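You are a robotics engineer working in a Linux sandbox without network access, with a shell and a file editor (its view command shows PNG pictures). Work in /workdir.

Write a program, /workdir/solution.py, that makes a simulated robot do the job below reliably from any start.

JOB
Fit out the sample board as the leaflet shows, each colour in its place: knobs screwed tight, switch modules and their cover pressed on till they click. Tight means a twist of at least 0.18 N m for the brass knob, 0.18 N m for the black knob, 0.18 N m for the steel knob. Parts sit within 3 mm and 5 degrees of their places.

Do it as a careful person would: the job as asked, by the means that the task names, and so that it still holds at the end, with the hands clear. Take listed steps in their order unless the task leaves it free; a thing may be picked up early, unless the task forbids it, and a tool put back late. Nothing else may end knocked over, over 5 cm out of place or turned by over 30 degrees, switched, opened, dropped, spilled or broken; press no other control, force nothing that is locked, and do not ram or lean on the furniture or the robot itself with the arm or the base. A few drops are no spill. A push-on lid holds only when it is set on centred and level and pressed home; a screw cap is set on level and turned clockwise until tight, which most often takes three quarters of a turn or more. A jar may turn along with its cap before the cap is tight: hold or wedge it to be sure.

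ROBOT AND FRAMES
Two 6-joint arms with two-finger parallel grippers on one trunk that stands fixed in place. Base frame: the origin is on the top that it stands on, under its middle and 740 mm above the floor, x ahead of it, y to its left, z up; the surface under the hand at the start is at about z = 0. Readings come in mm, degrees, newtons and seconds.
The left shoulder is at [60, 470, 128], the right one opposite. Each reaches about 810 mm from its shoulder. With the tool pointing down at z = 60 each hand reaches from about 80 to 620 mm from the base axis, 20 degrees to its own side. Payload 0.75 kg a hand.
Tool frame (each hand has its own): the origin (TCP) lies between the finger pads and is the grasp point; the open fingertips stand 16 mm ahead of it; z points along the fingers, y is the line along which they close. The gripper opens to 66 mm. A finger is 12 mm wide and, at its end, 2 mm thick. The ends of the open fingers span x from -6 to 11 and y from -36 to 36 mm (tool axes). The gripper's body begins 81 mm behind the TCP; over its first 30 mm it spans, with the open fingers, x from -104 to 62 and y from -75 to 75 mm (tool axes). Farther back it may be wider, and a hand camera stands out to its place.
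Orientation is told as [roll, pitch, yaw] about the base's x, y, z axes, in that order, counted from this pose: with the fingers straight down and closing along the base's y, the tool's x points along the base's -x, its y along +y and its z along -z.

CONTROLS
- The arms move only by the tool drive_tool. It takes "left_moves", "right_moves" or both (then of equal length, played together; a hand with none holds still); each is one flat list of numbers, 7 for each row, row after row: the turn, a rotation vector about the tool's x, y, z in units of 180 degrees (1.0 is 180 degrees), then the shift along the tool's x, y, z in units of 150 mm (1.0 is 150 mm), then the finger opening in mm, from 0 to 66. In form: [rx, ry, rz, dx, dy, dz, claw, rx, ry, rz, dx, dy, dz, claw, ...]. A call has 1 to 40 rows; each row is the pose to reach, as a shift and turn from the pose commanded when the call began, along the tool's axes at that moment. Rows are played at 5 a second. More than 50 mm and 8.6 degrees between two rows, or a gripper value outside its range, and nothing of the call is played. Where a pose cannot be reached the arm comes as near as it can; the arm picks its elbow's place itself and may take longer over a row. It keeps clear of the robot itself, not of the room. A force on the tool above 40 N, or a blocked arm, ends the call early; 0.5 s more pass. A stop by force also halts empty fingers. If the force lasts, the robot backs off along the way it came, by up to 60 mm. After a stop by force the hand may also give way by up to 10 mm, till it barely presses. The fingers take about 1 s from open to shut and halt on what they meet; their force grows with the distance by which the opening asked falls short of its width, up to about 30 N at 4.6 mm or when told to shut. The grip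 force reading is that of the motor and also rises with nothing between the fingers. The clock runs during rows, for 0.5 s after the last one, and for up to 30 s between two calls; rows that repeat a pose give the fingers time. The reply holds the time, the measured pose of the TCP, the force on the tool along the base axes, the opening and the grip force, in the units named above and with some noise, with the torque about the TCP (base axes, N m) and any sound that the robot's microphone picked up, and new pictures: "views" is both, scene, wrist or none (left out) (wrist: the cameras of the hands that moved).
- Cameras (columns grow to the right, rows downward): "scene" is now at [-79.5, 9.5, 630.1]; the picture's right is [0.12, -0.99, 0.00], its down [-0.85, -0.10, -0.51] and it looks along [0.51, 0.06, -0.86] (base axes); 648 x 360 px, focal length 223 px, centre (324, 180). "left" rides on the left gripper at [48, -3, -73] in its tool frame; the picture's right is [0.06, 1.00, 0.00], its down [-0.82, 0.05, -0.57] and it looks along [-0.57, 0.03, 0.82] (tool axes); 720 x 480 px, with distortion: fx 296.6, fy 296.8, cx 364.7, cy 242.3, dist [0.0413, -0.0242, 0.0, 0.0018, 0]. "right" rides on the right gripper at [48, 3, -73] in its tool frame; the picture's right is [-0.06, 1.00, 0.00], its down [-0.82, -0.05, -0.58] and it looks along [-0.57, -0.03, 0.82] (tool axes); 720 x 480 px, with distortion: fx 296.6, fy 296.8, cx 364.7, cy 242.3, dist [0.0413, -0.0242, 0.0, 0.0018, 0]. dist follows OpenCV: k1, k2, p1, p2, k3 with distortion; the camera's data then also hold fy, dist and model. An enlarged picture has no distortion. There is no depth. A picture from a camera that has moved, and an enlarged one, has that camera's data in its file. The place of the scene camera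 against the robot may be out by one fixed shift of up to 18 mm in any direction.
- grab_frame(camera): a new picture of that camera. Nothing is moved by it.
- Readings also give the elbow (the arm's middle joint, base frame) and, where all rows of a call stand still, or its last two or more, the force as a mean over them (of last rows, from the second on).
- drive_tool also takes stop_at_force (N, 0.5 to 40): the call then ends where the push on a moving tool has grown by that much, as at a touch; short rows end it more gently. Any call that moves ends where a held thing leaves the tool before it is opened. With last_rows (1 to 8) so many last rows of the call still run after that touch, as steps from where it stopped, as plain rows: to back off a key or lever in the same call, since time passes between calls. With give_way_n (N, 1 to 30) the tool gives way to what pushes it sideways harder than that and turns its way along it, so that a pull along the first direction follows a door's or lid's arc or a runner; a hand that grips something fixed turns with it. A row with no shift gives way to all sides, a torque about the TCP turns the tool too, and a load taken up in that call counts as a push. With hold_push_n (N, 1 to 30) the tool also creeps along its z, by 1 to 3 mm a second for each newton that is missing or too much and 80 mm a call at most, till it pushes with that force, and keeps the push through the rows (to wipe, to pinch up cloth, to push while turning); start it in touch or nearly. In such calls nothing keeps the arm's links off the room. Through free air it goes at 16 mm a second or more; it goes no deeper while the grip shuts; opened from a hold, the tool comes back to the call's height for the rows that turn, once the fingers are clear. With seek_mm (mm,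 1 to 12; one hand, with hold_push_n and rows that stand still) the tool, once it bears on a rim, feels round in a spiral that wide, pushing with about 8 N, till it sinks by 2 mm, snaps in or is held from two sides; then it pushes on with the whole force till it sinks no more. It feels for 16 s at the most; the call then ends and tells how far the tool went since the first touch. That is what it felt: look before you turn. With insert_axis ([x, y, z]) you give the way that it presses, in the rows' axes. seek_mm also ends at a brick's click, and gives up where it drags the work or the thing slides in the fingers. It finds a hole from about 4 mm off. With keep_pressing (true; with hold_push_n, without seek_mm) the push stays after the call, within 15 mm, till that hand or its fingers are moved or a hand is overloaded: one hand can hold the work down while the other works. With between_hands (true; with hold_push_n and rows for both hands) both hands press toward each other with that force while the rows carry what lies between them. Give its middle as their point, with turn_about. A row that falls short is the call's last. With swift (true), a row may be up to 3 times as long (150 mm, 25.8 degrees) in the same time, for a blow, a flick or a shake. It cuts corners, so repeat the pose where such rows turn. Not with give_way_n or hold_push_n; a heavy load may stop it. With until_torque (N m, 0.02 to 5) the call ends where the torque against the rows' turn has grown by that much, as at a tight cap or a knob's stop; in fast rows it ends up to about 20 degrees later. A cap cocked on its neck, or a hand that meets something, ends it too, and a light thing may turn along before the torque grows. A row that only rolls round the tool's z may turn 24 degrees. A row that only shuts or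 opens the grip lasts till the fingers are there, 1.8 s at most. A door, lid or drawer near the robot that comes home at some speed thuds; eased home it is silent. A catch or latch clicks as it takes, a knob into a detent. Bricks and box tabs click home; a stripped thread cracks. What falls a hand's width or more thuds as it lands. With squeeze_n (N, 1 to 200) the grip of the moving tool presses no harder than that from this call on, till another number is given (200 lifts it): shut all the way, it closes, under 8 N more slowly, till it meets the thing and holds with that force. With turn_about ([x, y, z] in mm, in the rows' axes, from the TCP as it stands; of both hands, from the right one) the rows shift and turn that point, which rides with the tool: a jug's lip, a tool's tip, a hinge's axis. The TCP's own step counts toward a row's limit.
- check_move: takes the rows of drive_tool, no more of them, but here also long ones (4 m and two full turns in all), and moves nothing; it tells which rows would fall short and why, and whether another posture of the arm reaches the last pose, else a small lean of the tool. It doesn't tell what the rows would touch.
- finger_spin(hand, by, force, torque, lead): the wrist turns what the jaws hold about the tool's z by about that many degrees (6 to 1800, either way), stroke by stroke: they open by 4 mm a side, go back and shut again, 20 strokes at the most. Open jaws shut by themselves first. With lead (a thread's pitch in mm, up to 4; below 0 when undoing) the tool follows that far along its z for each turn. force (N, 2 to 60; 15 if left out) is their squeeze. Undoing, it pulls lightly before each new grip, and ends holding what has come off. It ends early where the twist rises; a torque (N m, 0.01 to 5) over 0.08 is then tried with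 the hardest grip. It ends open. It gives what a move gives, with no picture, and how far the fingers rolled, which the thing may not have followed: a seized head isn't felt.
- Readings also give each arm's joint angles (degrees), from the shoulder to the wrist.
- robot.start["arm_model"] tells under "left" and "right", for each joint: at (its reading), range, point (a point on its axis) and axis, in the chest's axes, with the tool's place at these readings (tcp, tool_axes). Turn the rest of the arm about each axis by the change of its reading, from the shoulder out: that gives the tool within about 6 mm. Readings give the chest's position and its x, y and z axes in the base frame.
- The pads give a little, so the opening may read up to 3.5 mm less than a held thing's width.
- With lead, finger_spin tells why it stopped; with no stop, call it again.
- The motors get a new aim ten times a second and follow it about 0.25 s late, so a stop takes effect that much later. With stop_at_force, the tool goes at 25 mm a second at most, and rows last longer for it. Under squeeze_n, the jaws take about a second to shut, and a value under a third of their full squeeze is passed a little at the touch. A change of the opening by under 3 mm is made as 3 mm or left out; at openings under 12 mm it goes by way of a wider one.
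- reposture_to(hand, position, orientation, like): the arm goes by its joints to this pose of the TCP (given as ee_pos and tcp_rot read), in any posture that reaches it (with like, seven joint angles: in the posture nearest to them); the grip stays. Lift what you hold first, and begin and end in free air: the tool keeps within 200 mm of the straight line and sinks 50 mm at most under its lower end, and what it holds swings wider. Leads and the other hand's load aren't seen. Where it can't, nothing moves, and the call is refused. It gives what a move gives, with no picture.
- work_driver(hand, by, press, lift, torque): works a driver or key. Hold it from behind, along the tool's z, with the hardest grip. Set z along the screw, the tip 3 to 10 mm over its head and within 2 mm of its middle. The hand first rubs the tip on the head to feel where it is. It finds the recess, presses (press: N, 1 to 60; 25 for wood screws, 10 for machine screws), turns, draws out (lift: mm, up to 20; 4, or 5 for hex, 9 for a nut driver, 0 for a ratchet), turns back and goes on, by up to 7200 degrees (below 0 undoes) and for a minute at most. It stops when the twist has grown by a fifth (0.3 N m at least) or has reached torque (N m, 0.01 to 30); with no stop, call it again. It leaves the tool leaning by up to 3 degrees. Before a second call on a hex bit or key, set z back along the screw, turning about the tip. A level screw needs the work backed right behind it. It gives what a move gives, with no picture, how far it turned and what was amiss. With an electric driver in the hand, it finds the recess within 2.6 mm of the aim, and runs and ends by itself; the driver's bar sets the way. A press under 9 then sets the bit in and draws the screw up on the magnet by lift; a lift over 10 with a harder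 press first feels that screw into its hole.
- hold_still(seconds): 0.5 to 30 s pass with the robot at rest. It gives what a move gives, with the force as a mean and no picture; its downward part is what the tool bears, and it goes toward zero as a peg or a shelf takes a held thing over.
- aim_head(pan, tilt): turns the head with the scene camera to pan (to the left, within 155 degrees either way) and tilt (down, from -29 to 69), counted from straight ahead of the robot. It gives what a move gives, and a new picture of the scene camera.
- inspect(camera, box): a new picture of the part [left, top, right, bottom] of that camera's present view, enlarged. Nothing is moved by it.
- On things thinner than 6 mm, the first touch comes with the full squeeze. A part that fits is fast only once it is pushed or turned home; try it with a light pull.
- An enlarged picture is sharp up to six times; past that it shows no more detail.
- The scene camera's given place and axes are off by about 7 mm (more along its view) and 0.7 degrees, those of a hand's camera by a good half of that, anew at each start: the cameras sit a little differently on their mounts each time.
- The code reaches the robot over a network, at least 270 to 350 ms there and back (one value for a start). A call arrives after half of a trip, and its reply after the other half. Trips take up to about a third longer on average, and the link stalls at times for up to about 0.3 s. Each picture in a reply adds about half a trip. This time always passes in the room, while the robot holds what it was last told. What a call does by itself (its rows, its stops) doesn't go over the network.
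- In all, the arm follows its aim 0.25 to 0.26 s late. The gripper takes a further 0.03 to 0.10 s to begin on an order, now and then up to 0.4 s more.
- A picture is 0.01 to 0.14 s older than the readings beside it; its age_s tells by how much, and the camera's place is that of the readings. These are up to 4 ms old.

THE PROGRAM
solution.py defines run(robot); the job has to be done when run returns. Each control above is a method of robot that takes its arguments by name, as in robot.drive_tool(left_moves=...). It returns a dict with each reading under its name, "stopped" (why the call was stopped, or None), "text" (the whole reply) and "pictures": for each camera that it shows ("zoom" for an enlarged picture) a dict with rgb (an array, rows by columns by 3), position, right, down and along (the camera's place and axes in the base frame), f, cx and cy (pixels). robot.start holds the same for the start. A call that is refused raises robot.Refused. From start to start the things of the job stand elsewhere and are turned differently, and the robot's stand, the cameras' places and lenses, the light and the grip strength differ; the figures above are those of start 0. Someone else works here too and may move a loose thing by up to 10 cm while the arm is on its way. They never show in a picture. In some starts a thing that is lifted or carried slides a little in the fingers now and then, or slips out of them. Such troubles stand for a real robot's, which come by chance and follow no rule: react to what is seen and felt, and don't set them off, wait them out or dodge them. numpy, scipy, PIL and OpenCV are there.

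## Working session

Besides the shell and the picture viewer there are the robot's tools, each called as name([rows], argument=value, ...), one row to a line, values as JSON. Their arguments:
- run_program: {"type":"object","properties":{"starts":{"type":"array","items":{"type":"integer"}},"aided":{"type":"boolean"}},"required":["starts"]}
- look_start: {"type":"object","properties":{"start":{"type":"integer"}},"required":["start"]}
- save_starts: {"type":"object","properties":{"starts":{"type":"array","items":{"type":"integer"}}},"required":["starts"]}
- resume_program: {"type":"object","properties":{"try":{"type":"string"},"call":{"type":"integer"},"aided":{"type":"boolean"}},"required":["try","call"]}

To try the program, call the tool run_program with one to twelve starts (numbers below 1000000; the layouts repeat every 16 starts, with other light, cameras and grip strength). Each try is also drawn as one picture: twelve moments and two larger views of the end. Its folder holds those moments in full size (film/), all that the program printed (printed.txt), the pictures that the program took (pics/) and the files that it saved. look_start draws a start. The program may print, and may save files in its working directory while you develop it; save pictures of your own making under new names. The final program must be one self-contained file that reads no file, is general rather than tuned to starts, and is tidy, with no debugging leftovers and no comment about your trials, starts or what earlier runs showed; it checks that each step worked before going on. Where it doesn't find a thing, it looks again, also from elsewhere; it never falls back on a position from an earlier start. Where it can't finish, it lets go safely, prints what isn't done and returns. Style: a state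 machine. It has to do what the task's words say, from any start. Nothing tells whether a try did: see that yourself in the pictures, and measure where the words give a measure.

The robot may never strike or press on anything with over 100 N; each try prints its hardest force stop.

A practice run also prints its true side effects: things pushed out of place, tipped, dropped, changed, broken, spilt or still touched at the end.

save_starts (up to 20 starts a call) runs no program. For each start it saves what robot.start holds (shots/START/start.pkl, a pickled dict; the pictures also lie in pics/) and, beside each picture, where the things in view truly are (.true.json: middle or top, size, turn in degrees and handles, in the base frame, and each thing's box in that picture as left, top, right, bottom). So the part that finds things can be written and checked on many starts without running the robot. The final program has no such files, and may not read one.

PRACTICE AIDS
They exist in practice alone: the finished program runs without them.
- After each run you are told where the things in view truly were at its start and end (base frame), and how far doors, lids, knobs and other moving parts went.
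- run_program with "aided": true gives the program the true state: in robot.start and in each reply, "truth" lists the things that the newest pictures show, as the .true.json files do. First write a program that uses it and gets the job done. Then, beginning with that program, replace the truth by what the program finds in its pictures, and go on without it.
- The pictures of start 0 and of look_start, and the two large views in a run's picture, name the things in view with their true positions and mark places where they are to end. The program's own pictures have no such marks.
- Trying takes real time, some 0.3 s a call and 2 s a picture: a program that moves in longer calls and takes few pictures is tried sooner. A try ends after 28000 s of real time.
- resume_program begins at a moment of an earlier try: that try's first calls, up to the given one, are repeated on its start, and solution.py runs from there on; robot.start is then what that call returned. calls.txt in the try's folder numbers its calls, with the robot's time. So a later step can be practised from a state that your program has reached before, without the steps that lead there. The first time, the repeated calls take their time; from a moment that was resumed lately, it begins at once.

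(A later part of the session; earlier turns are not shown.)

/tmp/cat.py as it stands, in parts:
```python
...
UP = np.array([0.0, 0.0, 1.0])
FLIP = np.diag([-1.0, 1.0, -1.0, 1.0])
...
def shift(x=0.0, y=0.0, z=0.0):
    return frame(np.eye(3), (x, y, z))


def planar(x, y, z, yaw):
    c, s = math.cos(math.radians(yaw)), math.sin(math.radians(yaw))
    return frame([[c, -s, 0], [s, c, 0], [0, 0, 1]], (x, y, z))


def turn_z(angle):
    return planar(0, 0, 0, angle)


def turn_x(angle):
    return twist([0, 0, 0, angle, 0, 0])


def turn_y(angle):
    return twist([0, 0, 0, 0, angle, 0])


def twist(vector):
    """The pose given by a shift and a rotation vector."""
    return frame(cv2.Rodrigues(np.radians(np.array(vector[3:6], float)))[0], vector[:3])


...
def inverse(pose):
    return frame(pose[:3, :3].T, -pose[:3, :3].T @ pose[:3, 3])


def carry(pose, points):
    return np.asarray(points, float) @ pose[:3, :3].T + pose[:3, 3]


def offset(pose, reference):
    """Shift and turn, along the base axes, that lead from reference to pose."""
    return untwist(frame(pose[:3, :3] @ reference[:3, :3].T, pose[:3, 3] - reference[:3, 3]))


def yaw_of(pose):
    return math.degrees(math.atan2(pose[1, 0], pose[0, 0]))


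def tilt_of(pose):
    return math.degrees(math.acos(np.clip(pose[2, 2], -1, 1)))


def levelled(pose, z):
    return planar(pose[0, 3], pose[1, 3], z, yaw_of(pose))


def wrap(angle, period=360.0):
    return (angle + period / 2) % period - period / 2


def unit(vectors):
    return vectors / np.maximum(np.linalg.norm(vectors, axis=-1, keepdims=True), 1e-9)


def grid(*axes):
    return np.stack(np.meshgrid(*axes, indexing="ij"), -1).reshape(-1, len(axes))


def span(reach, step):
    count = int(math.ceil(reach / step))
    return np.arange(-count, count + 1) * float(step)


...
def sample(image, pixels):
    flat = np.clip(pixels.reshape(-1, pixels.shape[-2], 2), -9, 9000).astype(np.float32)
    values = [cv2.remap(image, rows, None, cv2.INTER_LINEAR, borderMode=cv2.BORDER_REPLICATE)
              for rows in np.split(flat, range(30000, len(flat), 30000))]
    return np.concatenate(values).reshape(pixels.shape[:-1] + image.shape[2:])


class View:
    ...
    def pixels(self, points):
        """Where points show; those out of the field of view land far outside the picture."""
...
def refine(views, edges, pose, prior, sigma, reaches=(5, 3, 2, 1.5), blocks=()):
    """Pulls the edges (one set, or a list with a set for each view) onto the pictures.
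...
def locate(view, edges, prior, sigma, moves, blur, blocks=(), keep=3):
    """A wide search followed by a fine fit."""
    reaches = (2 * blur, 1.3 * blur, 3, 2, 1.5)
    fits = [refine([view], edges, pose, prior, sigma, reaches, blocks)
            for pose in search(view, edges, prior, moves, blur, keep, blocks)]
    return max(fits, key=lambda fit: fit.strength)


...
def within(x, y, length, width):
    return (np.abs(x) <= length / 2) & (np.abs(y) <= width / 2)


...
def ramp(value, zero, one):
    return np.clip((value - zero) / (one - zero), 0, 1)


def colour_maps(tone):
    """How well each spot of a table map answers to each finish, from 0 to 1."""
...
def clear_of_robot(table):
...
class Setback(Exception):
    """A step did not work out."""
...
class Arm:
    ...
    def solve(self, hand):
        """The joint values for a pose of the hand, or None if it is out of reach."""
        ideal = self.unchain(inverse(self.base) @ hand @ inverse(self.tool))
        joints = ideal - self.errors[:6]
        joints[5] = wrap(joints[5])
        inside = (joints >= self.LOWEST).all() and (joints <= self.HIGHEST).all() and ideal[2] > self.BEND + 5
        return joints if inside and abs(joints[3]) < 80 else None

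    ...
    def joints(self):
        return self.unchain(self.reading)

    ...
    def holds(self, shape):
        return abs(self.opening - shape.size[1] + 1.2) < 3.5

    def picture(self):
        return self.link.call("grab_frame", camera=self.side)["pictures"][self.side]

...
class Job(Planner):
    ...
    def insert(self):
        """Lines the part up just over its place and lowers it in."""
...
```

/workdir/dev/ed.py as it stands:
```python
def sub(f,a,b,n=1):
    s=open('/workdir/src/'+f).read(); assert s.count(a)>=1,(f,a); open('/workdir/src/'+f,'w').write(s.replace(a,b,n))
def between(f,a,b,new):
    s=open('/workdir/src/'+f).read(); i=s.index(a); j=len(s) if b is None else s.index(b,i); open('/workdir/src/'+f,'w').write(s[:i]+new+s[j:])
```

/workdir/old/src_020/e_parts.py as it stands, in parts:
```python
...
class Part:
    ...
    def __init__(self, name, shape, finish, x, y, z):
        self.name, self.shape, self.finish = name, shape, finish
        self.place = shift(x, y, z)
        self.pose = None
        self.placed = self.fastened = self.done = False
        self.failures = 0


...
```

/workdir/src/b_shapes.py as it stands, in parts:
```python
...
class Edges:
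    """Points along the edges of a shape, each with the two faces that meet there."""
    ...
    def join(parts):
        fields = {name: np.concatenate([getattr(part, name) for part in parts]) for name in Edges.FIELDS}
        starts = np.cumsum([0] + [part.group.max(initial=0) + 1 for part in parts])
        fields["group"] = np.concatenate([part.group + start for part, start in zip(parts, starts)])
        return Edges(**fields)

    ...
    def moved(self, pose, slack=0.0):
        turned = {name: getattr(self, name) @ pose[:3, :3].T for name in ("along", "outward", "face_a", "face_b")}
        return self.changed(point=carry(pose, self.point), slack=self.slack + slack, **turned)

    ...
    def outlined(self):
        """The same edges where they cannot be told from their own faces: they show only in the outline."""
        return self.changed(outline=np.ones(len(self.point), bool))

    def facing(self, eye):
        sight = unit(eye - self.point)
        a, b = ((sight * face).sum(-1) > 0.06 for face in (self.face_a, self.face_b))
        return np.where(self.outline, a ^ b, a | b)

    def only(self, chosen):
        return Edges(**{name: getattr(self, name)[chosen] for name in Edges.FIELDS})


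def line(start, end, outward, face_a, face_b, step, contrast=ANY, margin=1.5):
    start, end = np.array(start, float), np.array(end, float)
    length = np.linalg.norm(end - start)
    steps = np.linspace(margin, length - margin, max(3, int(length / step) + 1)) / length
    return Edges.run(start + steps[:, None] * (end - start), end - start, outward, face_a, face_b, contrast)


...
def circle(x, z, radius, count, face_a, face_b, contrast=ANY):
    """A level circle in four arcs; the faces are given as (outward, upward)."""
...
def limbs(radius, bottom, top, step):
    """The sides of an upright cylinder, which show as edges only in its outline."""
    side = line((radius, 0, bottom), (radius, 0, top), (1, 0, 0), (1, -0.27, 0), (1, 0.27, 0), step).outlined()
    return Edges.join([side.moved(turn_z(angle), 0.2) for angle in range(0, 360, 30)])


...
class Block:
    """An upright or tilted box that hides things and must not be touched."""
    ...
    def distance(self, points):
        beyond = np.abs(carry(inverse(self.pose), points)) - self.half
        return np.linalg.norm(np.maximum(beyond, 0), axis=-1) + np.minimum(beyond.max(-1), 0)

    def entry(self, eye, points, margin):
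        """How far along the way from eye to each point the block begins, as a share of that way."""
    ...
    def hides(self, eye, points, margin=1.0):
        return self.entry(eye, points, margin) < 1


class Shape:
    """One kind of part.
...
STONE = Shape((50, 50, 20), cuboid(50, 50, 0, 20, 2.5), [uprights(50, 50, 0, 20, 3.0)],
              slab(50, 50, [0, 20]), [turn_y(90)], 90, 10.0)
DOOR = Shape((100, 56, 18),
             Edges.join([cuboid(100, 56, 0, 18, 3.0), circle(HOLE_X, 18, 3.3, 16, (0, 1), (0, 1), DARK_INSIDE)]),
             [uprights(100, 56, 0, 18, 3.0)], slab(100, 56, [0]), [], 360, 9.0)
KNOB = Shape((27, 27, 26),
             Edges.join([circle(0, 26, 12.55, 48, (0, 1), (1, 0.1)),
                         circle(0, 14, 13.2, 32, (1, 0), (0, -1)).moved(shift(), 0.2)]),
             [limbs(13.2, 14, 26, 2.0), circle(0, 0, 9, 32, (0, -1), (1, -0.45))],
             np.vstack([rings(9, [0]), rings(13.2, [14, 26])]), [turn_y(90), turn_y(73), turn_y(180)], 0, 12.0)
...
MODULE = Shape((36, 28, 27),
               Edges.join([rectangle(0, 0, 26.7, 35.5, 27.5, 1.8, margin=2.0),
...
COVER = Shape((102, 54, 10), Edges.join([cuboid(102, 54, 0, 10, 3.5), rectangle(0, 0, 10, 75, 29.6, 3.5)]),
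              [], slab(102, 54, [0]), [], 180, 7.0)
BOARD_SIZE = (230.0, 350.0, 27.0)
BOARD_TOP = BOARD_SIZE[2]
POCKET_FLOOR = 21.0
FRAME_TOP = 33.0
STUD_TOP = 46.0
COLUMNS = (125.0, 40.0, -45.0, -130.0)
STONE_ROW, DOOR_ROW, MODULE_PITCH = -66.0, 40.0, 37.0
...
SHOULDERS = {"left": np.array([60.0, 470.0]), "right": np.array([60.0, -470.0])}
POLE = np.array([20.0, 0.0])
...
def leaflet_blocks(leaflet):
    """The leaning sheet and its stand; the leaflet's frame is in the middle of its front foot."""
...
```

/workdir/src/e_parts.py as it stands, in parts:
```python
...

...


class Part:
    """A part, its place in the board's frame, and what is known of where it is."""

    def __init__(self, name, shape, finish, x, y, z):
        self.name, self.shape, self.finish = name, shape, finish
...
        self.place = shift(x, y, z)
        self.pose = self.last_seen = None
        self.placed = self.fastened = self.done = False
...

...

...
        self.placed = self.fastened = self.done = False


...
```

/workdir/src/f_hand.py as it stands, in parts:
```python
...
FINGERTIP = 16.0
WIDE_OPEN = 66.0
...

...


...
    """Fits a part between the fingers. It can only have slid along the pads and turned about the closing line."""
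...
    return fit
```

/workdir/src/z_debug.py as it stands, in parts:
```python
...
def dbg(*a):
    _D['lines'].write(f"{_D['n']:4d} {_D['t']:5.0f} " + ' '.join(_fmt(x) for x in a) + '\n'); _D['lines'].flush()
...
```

```bash
cd /workdir; python3 - <<'P'
import sys; sys.path.insert(0,'dev')
from ed import *
sub('b_shapes.py','''MODULE = Shape(''','''KNOB_OUTLINE = Edges.join([circle(0, 25.3, 13.45, 48, (0, 1), (1, 0)), circle(0, 17.9, 13.15, 48, (1, 0), (0, -1)),
                           limbs(13.3, 17, 26, 2.0), circle(0, 0, 9, 32, (0, -1), (1, -0.9))]).outlined()
MODULE = Shape(''')
sub('e_parts.py','''        self.edges, self.wire = shape.edges, shape.wire
        if finish == "black":
            self.edges = self.wire = shape.wire.outlined()
''','''        self.edges, self.wire = (KNOB_OUTLINE, KNOB_OUTLINE) if finish == "black" else (shape.edges, shape.wire)
''')
sub('e_parts.py','''        self.failures = 0
''','''        self.failures, self.astray = 0, False

    def edges_at(self, pose):
        return self.edges if tilt_of(pose) < TOPPLED else self.wire

    def lose(self, pose):
        """Notes that the part may lie anyhow, somewhere about pose."""
        self.pose, self.last_seen, self.astray = None, pose, True
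        self.placed = self.fastened = self.done = False
''')
sub('e_parts.py','''class Part:''','''TOPPLED = 50.0


class Part:''')
between('f_hand.py','PINCH = ',None,'''PINCH = shift(z=FINGERTIP - 3) @ turn_x(90)


def fit_held(view, edges, hand, pose, turning):
    """Fits a part between the fingers. It can only have slid along the pads and turned about the closing line."""
    pivot = hand @ PINCH
    inside = inverse(pivot) @ pose
    edges, slides = edges.moved(inside), (span(9, 0.8), np.arange(-3, 10, 1.5), [0])
    fit = refine([view], edges, pivot, pivot, [0.6, 0.6, 0.3, 0.3, 0.3, 0.5], (3, 2, 1.5))
    for most in (12, 36) if turning else (0,):
        if most < 20 or fit.support < 0.65:
            slid = locate(view, edges, pivot, [4, 4, 0.3, 0.3, 0.3, 2 + most / 4], grid(*slides, span(most, 2)), 2.0, keep=6)
            fit = slid if slid.strength > fit.strength + 0.06 else fit
    fit.pose = fit.pose @ inside
    return fit


''')
P
cat > src/d_trail.py <<'P'
# ---------------------------------------------------------------------------------------------
# Finding a part that has fallen and may lie anyhow
# ---------------------------------------------------------------------------------------------

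class Relief:
    """How high the known things reach round a spot."""

    REACH = 130

    def __init__(self, spot, board, blocks):
        self.corner = spot[:2] - self.REACH
        steps = np.arange(2 * self.REACH + 1.0)
        ground = grid(steps + self.corner[0], steps + self.corner[1], [0.0])
        x, y, _ = carry(inverse(board), ground).T
        height = BOARD_TOP * within(x, y, *BOARD_SIZE[:2])
        for column in COLUMNS:
            height[within(x - STONE_ROW, y - column, 52, 52) | within(x - DOOR_ROW, y - column, 102, 58)] = POCKET_FLOOR
        for block in blocks:
            if block.distance(spot) < 1.5 * self.REACH:
                height = np.maximum(height, 200 * (1 - block.entry(ground + 200 * UP, ground, 0.0)))
        self.height = height.reshape(len(steps), -1).astype(np.float32)

    def at(self, points):
        return sample(self.height, (points[..., :2] - self.corner)[..., ::-1])

    def along_sight(self, eye, point, above):
        """Where the line from eye through point comes within some height of what lies under it."""
        levels = np.arange(100, -1, -1.0)[:, None]
        ray = eye + (point - eye) * (eye[2] - levels) / (eye[2] - point[2])
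        return ray[np.argmax(ray[:, 2] <= self.at(ray) + above)]


def resting_poses(shape, tumble, relief, spot):
    """The poses in which a part that has made a tumble can lie near a spot, flat or propped up on something."""
    flat = shape.size[0] > 45
    reach, step = (32, 4) if shape.size[0] > 90 else (21, 3)
    places = spot * [1, 1, 0] + grid(span(reach, step), span(reach, step), [0])
    slopes = [np.eye(4)] + [turn_z(way) @ turn_y(angle) @ turn_z(-way) for angle in range(7, 43 if flat else 22, 7)
                            for way in range(0, 360, 30 if flat else 60)]
    upright = abs(tumble[2, 2]) > 0.99
    hull, poses = (shape.hull - shape.middle[:3, 3]) * [0.92, 0.92, 1], []
    for yaw in np.arange(0, (shape.period or 1) if upright else 360, 7.5 if flat else 15):
        turns = np.array([slope @ turn_z(yaw) @ tumble for slope in slopes])
        points = hull @ turns[:, :3, :3].transpose(0, 2, 1)
        heights = (relief.at(points[:, None] + places[:, None]) - points[:, None, :, 2]).max(-1)
        chosen = heights < heights.min(0) + 0.3
        chosen[0] |= heights[0] < heights.min(0) + 8
        slope, place = np.nonzero(chosen)
        found = turns[slope]
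        found[:, :3, 3] = places[place] + heights[slope, place, None] * UP
        poses.append(found @ inverse(shape.middle))
    return np.concatenate(poses)


def pose_scores(views, edges, poses, blur_mm):
    """How well the edges fit the pictures at each of many poses."""
    edges = edges.only(np.arange(0, len(edges.point), 1 + len(edges.point) // 110))
    back, places = poses[:, :3, :3].transpose(0, 2, 1), poses[:, None, :3, 3]
    points, along, scores = edges.point @ back + places, edges.along @ back, 0.0
    for view in views:
        seen = edges.facing((view.eye - places) @ poses[:, :3, :3])
        at = view.pixels(points)
        u, v = np.moveaxis(unit(view.pixels(points + 0.3 * along) - at), 2, 0)
        scale = view.focal[0] / np.linalg.norm(places.mean(0) - view.eye)
        ridges = sample(view.ridges(round(max(1.0, blur_mm * scale), 1)), at)
        scores += ((ridges[..., 0] * (v * v - u * u) - ridges[..., 1] * 2 * u * v) * seen).sum(1) / (seen.sum(1) + 5)
    return scores


def best_apart(poses, scores, hull, count, apart):
    """The best poses among those whose hulls differ from each other's."""
    order = np.argsort(-scores)[:1500]
    points = hull @ poses[order, :3, :3].transpose(0, 2, 1) + poses[order, None, :3, 3]
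    marks = np.hstack([points.mean(1), points.min(1), points.max(1)])
    kept, free = [], np.ones(len(order), bool)
    while free.any() and len(kept) < count:
        kept.append(free.argmax())
        free &= np.abs(marks - marks[kept[-1]]).max(1) > apart
    return poses[order[kept]]


def fit_fallen(views, part, relief, spot, blocks):
    """The pose, upright or not, that best explains what several views show about a spot."""
    shape, chance, fits = part.shape, np.random.default_rng(0), []
    middle, radius = shape.middle, np.linalg.norm(shape.size) / 2
    slacks = [part.wire.moved(np.eye(4), 1.2 if view.dist is None else 0.4) for view in views]
    for tumble in [np.eye(4)] + shape.tumbles:
        poses = resting_poses(shape, tumble, relief, spot)
        scores = np.concatenate([pose_scores(views, part.wire, some, 2.5)
                                 for some in np.array_split(poses, 1 + len(poses) // 3000)])
        for count, size in ((40, 1.8), (20, 1.2), (10, 0.8)):
            sigma = size * np.repeat([1.0, math.degrees(1.2 / radius)], 3)
            nudges = [middle @ twist(nudge) @ inverse(middle) for nudge in chance.normal(0, sigma, (60, 6))]
            poses = (best_apart(poses, scores, shape.hull, count, 2 * size)[:, None] @ np.array([np.eye(4)] + nudges))
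            poses = poses.reshape(-1, 4, 4)
            scores = pose_scores(views, part.wire, poses, size)
        for pose in best_apart(poses, scores, shape.hull, 4, 2.0):
            fit = refine(views, slacks, pose, pose, [3, 3, 3, 6, 6, 6], (4, 3, 2, 1.5), blocks)
            hull = carry(fit.pose @ middle, (shape.hull - middle[:3, 3]) * [0.8, 0.8, 1])
            gap = (hull[:, 2] - relief.at(hull)).min()
            fit.strength -= 0.04 * max(0.0, -gap - 2.5, gap - 4)
            fits.append(fit)
            dbg('     fallen', round(tilt_of(tumble)), fit.pose[:3, 3], round(tilt_of(fit.pose)), fit.support, fit.strength, fit.count, gap)
    return max(fits, key=lambda fit: fit.strength)


def behind(table, blocks, margin):
    """The part of a table map that the blocks fill in its picture."""
    eye, points = table.views[0].eye, table.points.reshape(-1, 3)
    filled = np.zeros(len(points), bool)
    for block in blocks:
        filled |= block.hides(eye, eye + 1.04 * (points - eye), margin)
    return filled.reshape(table.valid.shape)


def odd_spots(table, before, part, on_board, explained):
    """Spots of a table map where there is something that nothing known explains, the likeliest for a part first.

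    On the table that is whatever differs from the bare top, and on the board what has changed since before.
    """
    odd = ramp((np.abs(table.tone) / [0.25, 0.06, 0.06]).max(2), 0.6, 1.3)
    change = np.zeros_like(odd)
    if before is not None:
        ratio = cv2.GaussianBlur(np.log((table.rgb + 12) / (before.rgb + 12)), (0, 0), 0.7)
        change = ramp(np.abs(ratio - np.median(ratio[table.valid], 0)).max(2), 0.08, 0.25)
    likeness = colour_maps(table.tone)[part.finish]
    weight = np.where(behind(table, on_board, 3.0), change * (0.8 + 0.4 * likeness),
                      np.maximum(odd, likeness) * (0.3 + 0.5 * change + 0.4 * likeness))
    weight *= clear_of_robot(table) & ~behind(table, explained, 5.0)
    score = cv2.GaussianBlur(weight.astype(np.float32), (0, 0), 0.3 * part.shape.size[:2].mean() / table.STEP)
    favour = 1.0
    if part.last_seen is not None:
        favour = 0.5 + np.exp(-np.linalg.norm(table.points[..., :2] - part.last_seen[:2, 3], axis=2) / 120)
    spots, peaks = [], (score == cv2.dilate(score, np.ones((15, 15), np.uint8))) & (score > 0.12)
    for point in table.points[peaks][np.argsort(-(score * favour)[peaks])]:
        if all(np.linalg.norm(point - spot) > 30 for spot in spots):
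            spots.append(point)
    return spots


P
cat > src/h_plan.py <<'P'
# ---------------------------------------------------------------------------------------------
# Choosing grasps
# ---------------------------------------------------------------------------------------------

HOVER = 45.0
MOST_LEAN = 42.0
TABLE_BLOCK = Block(shift(300, 0, -100), (3000, 3000, 100))
POLE_BLOCKS = [Block(shift(*POLE), (108, 108, 12)), Block(shift(*POLE), (76, 76, 60)),
               Block(shift(*POLE) @ turn_y(-9), (50, 50, 600))]
BASE_BLOCKS = [Block(planar(*shoulder, 0, yaw), size) for shoulder in SHOULDERS.values() for yaw in (0, 45, 90, 135)
               for size in ((215, 89, 20), (140, 58, 105))]


def upright_grip(shape):
    """The hand's pose in a part's frame when it holds the part from straight above."""
    return shift(z=shape.height - shape.grip_depth + FINGERTIP) @ FLIP


class Grasp:
    """A way to take a part. grip is the hand's pose in the part's frame after that frame is turned by spin."""

    def __init__(self, arm, shape, spin, lean, aside, spare):
        self.arm, self.spin, self.lean = arm, spin, lean
        self.width = shape.size[0 if spin % 180 else 1]
        self.opening = min(self.width + spare, WIDE_OPEN)
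        pads = shift(z=shape.height - shape.grip_depth + 5)
        self.grip = shift(*aside) @ pads @ turn_x(lean[0]) @ turn_y(lean[1]) @ inverse(pads) @ upright_grip(shape)

    def hand(self, pose, back=0.0):
        return pose @ turn_z(self.spin) @ self.grip @ shift(z=-back)


def awkwardness(arm, hands, opening, blocks):
    """How tight or strained a straight approach is; None if it cannot be done."""
    path = [arm.solve(hand) for hand in hands]
    if any(joints is None for joints in path) or np.ptp([joints[5] for joints in path]) > 90:
        return None
    near = [block for block in blocks if block.distance(hands[0][:3, 3]) < 330]
    gaps = arm.gaps(path, near + [TABLE_BLOCK], opening)
    fingers, body = gaps[:-1, 0].min(initial=99), gaps[:, 1].min()
    if fingers < 0.5 or body < 6 or gaps[-1, 0] < 1:
        return None
    stretch = max(0.0, 42 - min(joints[2] for joints in path))
    wound = max(0.0, abs(path[0][5]) - 150)
    return 3 * max(0.0, 7 - fingers) + 0.7 * max(0.0, 30 - body) + 0.5 * stretch + 0.4 * wound


def leans_for(shape, pose):
    """The rolls and pitches against a part with which a hand may take it to a stopover."""
    if tilt_of(pose) > TOPPLED:
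        return [(0, side * pitch) for side in (-1, 1) for pitch in (30, 38, 46, 54, 70, 90, 128, 136, 144)]
    rolls = {KNOB: (0,), COVER: (-4, 0, 4)}.get(shape, (-8, 0, 8))
    return [(roll, pitch) for roll in rolls for pitch in range(-30, 31, 10) if roll or pitch]


def ranked_grasps(arm, shape, pose, blocks, leans):
    """The grasps that an arm can make on a part, with their costs, the best first."""
    spins = range(0, 360, 20 if shape is KNOB else 90 if shape is STONE or tilt_of(pose) > TOPPLED else 180)
    variants = [(0, (0, 0, 0), 16), (6, (0, 0, 0), 9), (10, (0, 0, 3), 12), (14, (0, 0, -3), 12)]
    variants += [(16, (side * shape.size[0] / 5, 0, 0), 12) for side in (-1, 1) if shape is not KNOB]
    found = []
    for spin in spins:
        for lean in leans:
            for penalty, aside, spare in variants:
                grasp = Grasp(arm, shape, spin, lean, aside, spare)
                hand = grasp.hand(pose)
                if (grasp.opening < grasp.width + 8 or tilt_of(hand @ FLIP) > MOST_LEAN + 8 or arm.solve(hand) is None
                        or abs(hand[2, 1]) > (0.65 if tilt_of(pose) < TOPPLED else 0.3)):
                    break
                cost = awkwardness(arm, [grasp.hand(pose, back) for back in (0, 15, HOVER)], grasp.opening, blocks)
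                if cost is not None:
                    heading = abs(wrap(yaw_of(hand @ FLIP)))
                    found.append((cost + penalty + 1.5 * abs(lean[0]) + 0.4 * abs(lean[1]) + heading / 60, grasp))
                    if cost < 6:
                        break
    return sorted(found, key=lambda pair: pair[0])


def rest_pose(shape, spot, lean):
    """The pose in which a part touches down on a spot when it is turned by lean about the closing line."""
    pose = turn_y(lean) @ inverse(shape.middle)
    return spot @ shift(z=-carry(pose, shape.hull)[:, 2].min()) @ pose


P
cat > src/j_plan.py <<'P'
ENTRY = {STONE: BOARD_TOP, DOOR: STUD_TOP, KNOB: STUD_TOP, MODULE: FRAME_TOP, COVER: FRAME_TOP + 5}
STRAIGHT = [(0, 0)]


def by_cost(ways):
    return sorted(ways, key=lambda way: way[0])


class Planner(Workshop):
    """Works out which hand takes a part, how, and where it rests the part if it needs a new grasp."""

    def place_cost(self, arm, part, spin):
        """How awkward it is for an arm to put a part in its place, gripped at the given spin."""
        grip = self.board @ part.place @ turn_z(spin) @ upright_grip(part.shape)
        hands = [shift(z=height) @ grip for height in (0, ENTRY[part.shape] + 10 - part.place[2, 3])]
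        blocks = leaflet_blocks(self.leaflet) + POLE_BLOCKS
        cost = awkwardness(arm, hands, min(part.shape.size[1] + 12, WIDE_OPEN), blocks)
        if cost is None:
            return None
        return cost + (abs(arm.solve(grip)[5] + 50) / 20 if part.shape is KNOB else 10 if spin else 0)

    def arm_for_place(self, part, *arms):
        """The arm and the spin of its hand that suit a part's place best."""
        spins = range(-180, 180, 30) if part.shape is KNOB else (0, 180)
        ways = [(self.place_cost(arm, part, spin), arm, spin) for arm in arms or self.arms for spin in spins]
        ways = [way for way in ways if way[0] is not None]
        if not ways:
            raise Setback(f"the place of the {part.name} is out of reach")
        return by_cost(ways)[0][1:]

    def ways_to_place(self, part, pose):
        """Grasps with which an arm can take a part from pose straight to its place."""
        ways = []
        for arm in self.arms:
            costs = {spin: self.place_cost(arm, part, spin) for spin in (0, 180)}
            if any(cost is not None for cost in costs.values()):
                for cost, grasp in ranked_grasps(arm, part.shape, pose, self.blocks(part), STRAIGHT):
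                    more = costs[grasp.spin if part.shape is DOOR else 0]
                    if more is not None:
                        ways.append((cost + more, grasp, None))
        return by_cost(ways)

    def stopovers(self, part):
        """Level spots where a part can rest for a new grasp, as (cost, pose)."""
        blocks, radius = self.blocks(part), math.hypot(*part.shape.size[:2]) / 2
        spots = []
        if part.shape is STONE:
            spots += [(2.0, self.board @ shift(-12, (a + b) / 2, BOARD_TOP)) for a, b in zip(COLUMNS, COLUMNS[1:])]
        elif part.shape is not COVER:
            spots += [(0.0, self.board @ stone.place @ shift(z=STONE.height)) for stone in self.parts[:4] if stone.placed]
        places = grid(np.arange(120, 520, 20.0), np.arange(-400, 401, 20.0), [8.0])
        room = np.min([block.distance(places) for block in blocks], 0) - radius
        for aim in ([150, 0], [330, -300], [330, 300]):
            cost = np.linalg.norm(places[:, :2] - aim, axis=1) / 40 + np.maximum(0, 35 - room) / 2 + 1e3 * (room < 14)
            spots += [(3 + cost[i], planar(*places[i, :2], 0, yaw_of(self.board))) for i in np.argsort(cost)[:2]
                      if cost[i] < 1e3]
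        return spots

    def rests(self, part, grasp, spot):
        """Poses in which a grasp can leave a part on a spot: upright if it can, else a quarter turn nearer to that."""
        pitch = grasp.lean[1]
        steep = max(0.0, abs(pitch) - MOST_LEAN)
        if steep <= 13:
            turns = (grasp.spin, grasp.spin + 180) if part.shape is DOOR else (0, 180, 90, 270)
            return [rest_pose(part.shape, spot @ turn_z(turn), -math.copysign(steep, pitch)) for turn in turns]
        if spot[2, 3] > 0:
            return []
        lean = -math.copysign(max(90.0, steep), pitch)
        return [rest_pose(part.shape, spot @ turn_z(turn), lean) for turn in range(0, 360, 60)]

    def onward_cost(self, part, pose):
        """How awkward the next grasp on a part that is left in some pose will be; None if there is none."""
        if tilt_of(pose) < TOPPLED:
            ways = self.ways_to_place(part, levelled(pose, pose[2, 3]))
        else:
            ways = by_cost([(cost + 60,) for arm in self.arms for cost, _ in
                            ranked_grasps(arm, part.shape, pose, self.blocks(part), [(0, -54), (0, 54)])])
        return ways[0][0] if ways else None

    def ways_by_stopover(self, part):
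        """Grasps that bring a part to a spot where it can be taken anew, with the pose in which it is left there."""
        blocks, ways, known = self.blocks(part), [], {}
        firsts = [pair for arm in self.arms for pair in ranked_grasps(arm, part.shape, part.pose, blocks, STRAIGHT)[:4]]
        if not firsts or min(cost for cost, _ in firsts) > 15:
            leans = leans_for(part.shape, part.pose)
            firsts += [pair for arm in self.arms for pair in ranked_grasps(arm, part.shape, part.pose, blocks, leans)[:5]]
        for base_cost, spot in self.stopovers(part):
            for cost, grasp in firsts:
                for down in self.rests(part, grasp, spot):
                    hands = [shift(z=height) @ down @ grasp.grip for height in (0, 25)]
                    more = awkwardness(grasp.arm, hands, grasp.opening, blocks)
                    if more is not None:
                        carried = np.linalg.norm(spot[:2, 3] - part.pose[:2, 3]) / 150 + abs(wrap(yaw_of(down))) / 180
                        ways.append((base_cost + cost + more + carried + 0.3 * tilt_of(down), grasp, down))
        complete = []
        for cost, grasp, down in by_cost(ways):
            left = down @ turn_z(-grasp.spin)
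            upright = tilt_of(left) < TOPPLED
            key = (*(left[:2, 3] // 15), round(wrap(yaw_of(left), part.shape.period or 1)) if upright else left[:2, 2].tobytes())
            if key not in known and len(known) < 24:
                known[key] = self.onward_cost(part, left)
            if known.get(key) is not None:
                complete.append((cost + known[key] + 20, grasp, down))
        return by_cost(complete)

    def spot_for_load(self, arm):
        """The nearest stopover on which an arm can rest what it holds."""
        part, ways = arm.load, []
        lean = tilt_of(arm.held @ FLIP) * np.sign(arm.held[0, 2])
        steep = math.copysign(max(0.0, abs(lean) - MOST_LEAN), lean)
        for cost, spot in self.stopovers(part):
            for turn in range(0, 360, 90):
                down = rest_pose(part.shape, spot @ turn_z(turn), steep)
                hands = [shift(z=height) @ down @ inverse(arm.held) for height in (0, 25)]
                more = awkwardness(arm, hands, min(arm.opening + 12, WIDE_OPEN), self.blocks(part))
                if more is not None:
                    move = offset(hands[0], arm.hand)
                    ways.append((cost + more + np.linalg.norm(move[:3]) / 50 + abs(move[5]) / 30, down))
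        if not ways:
            raise Setback(f"there is no room to put the {part.name} down")
        return by_cost(ways)[0][1]


P
```

```text
(no output)
```

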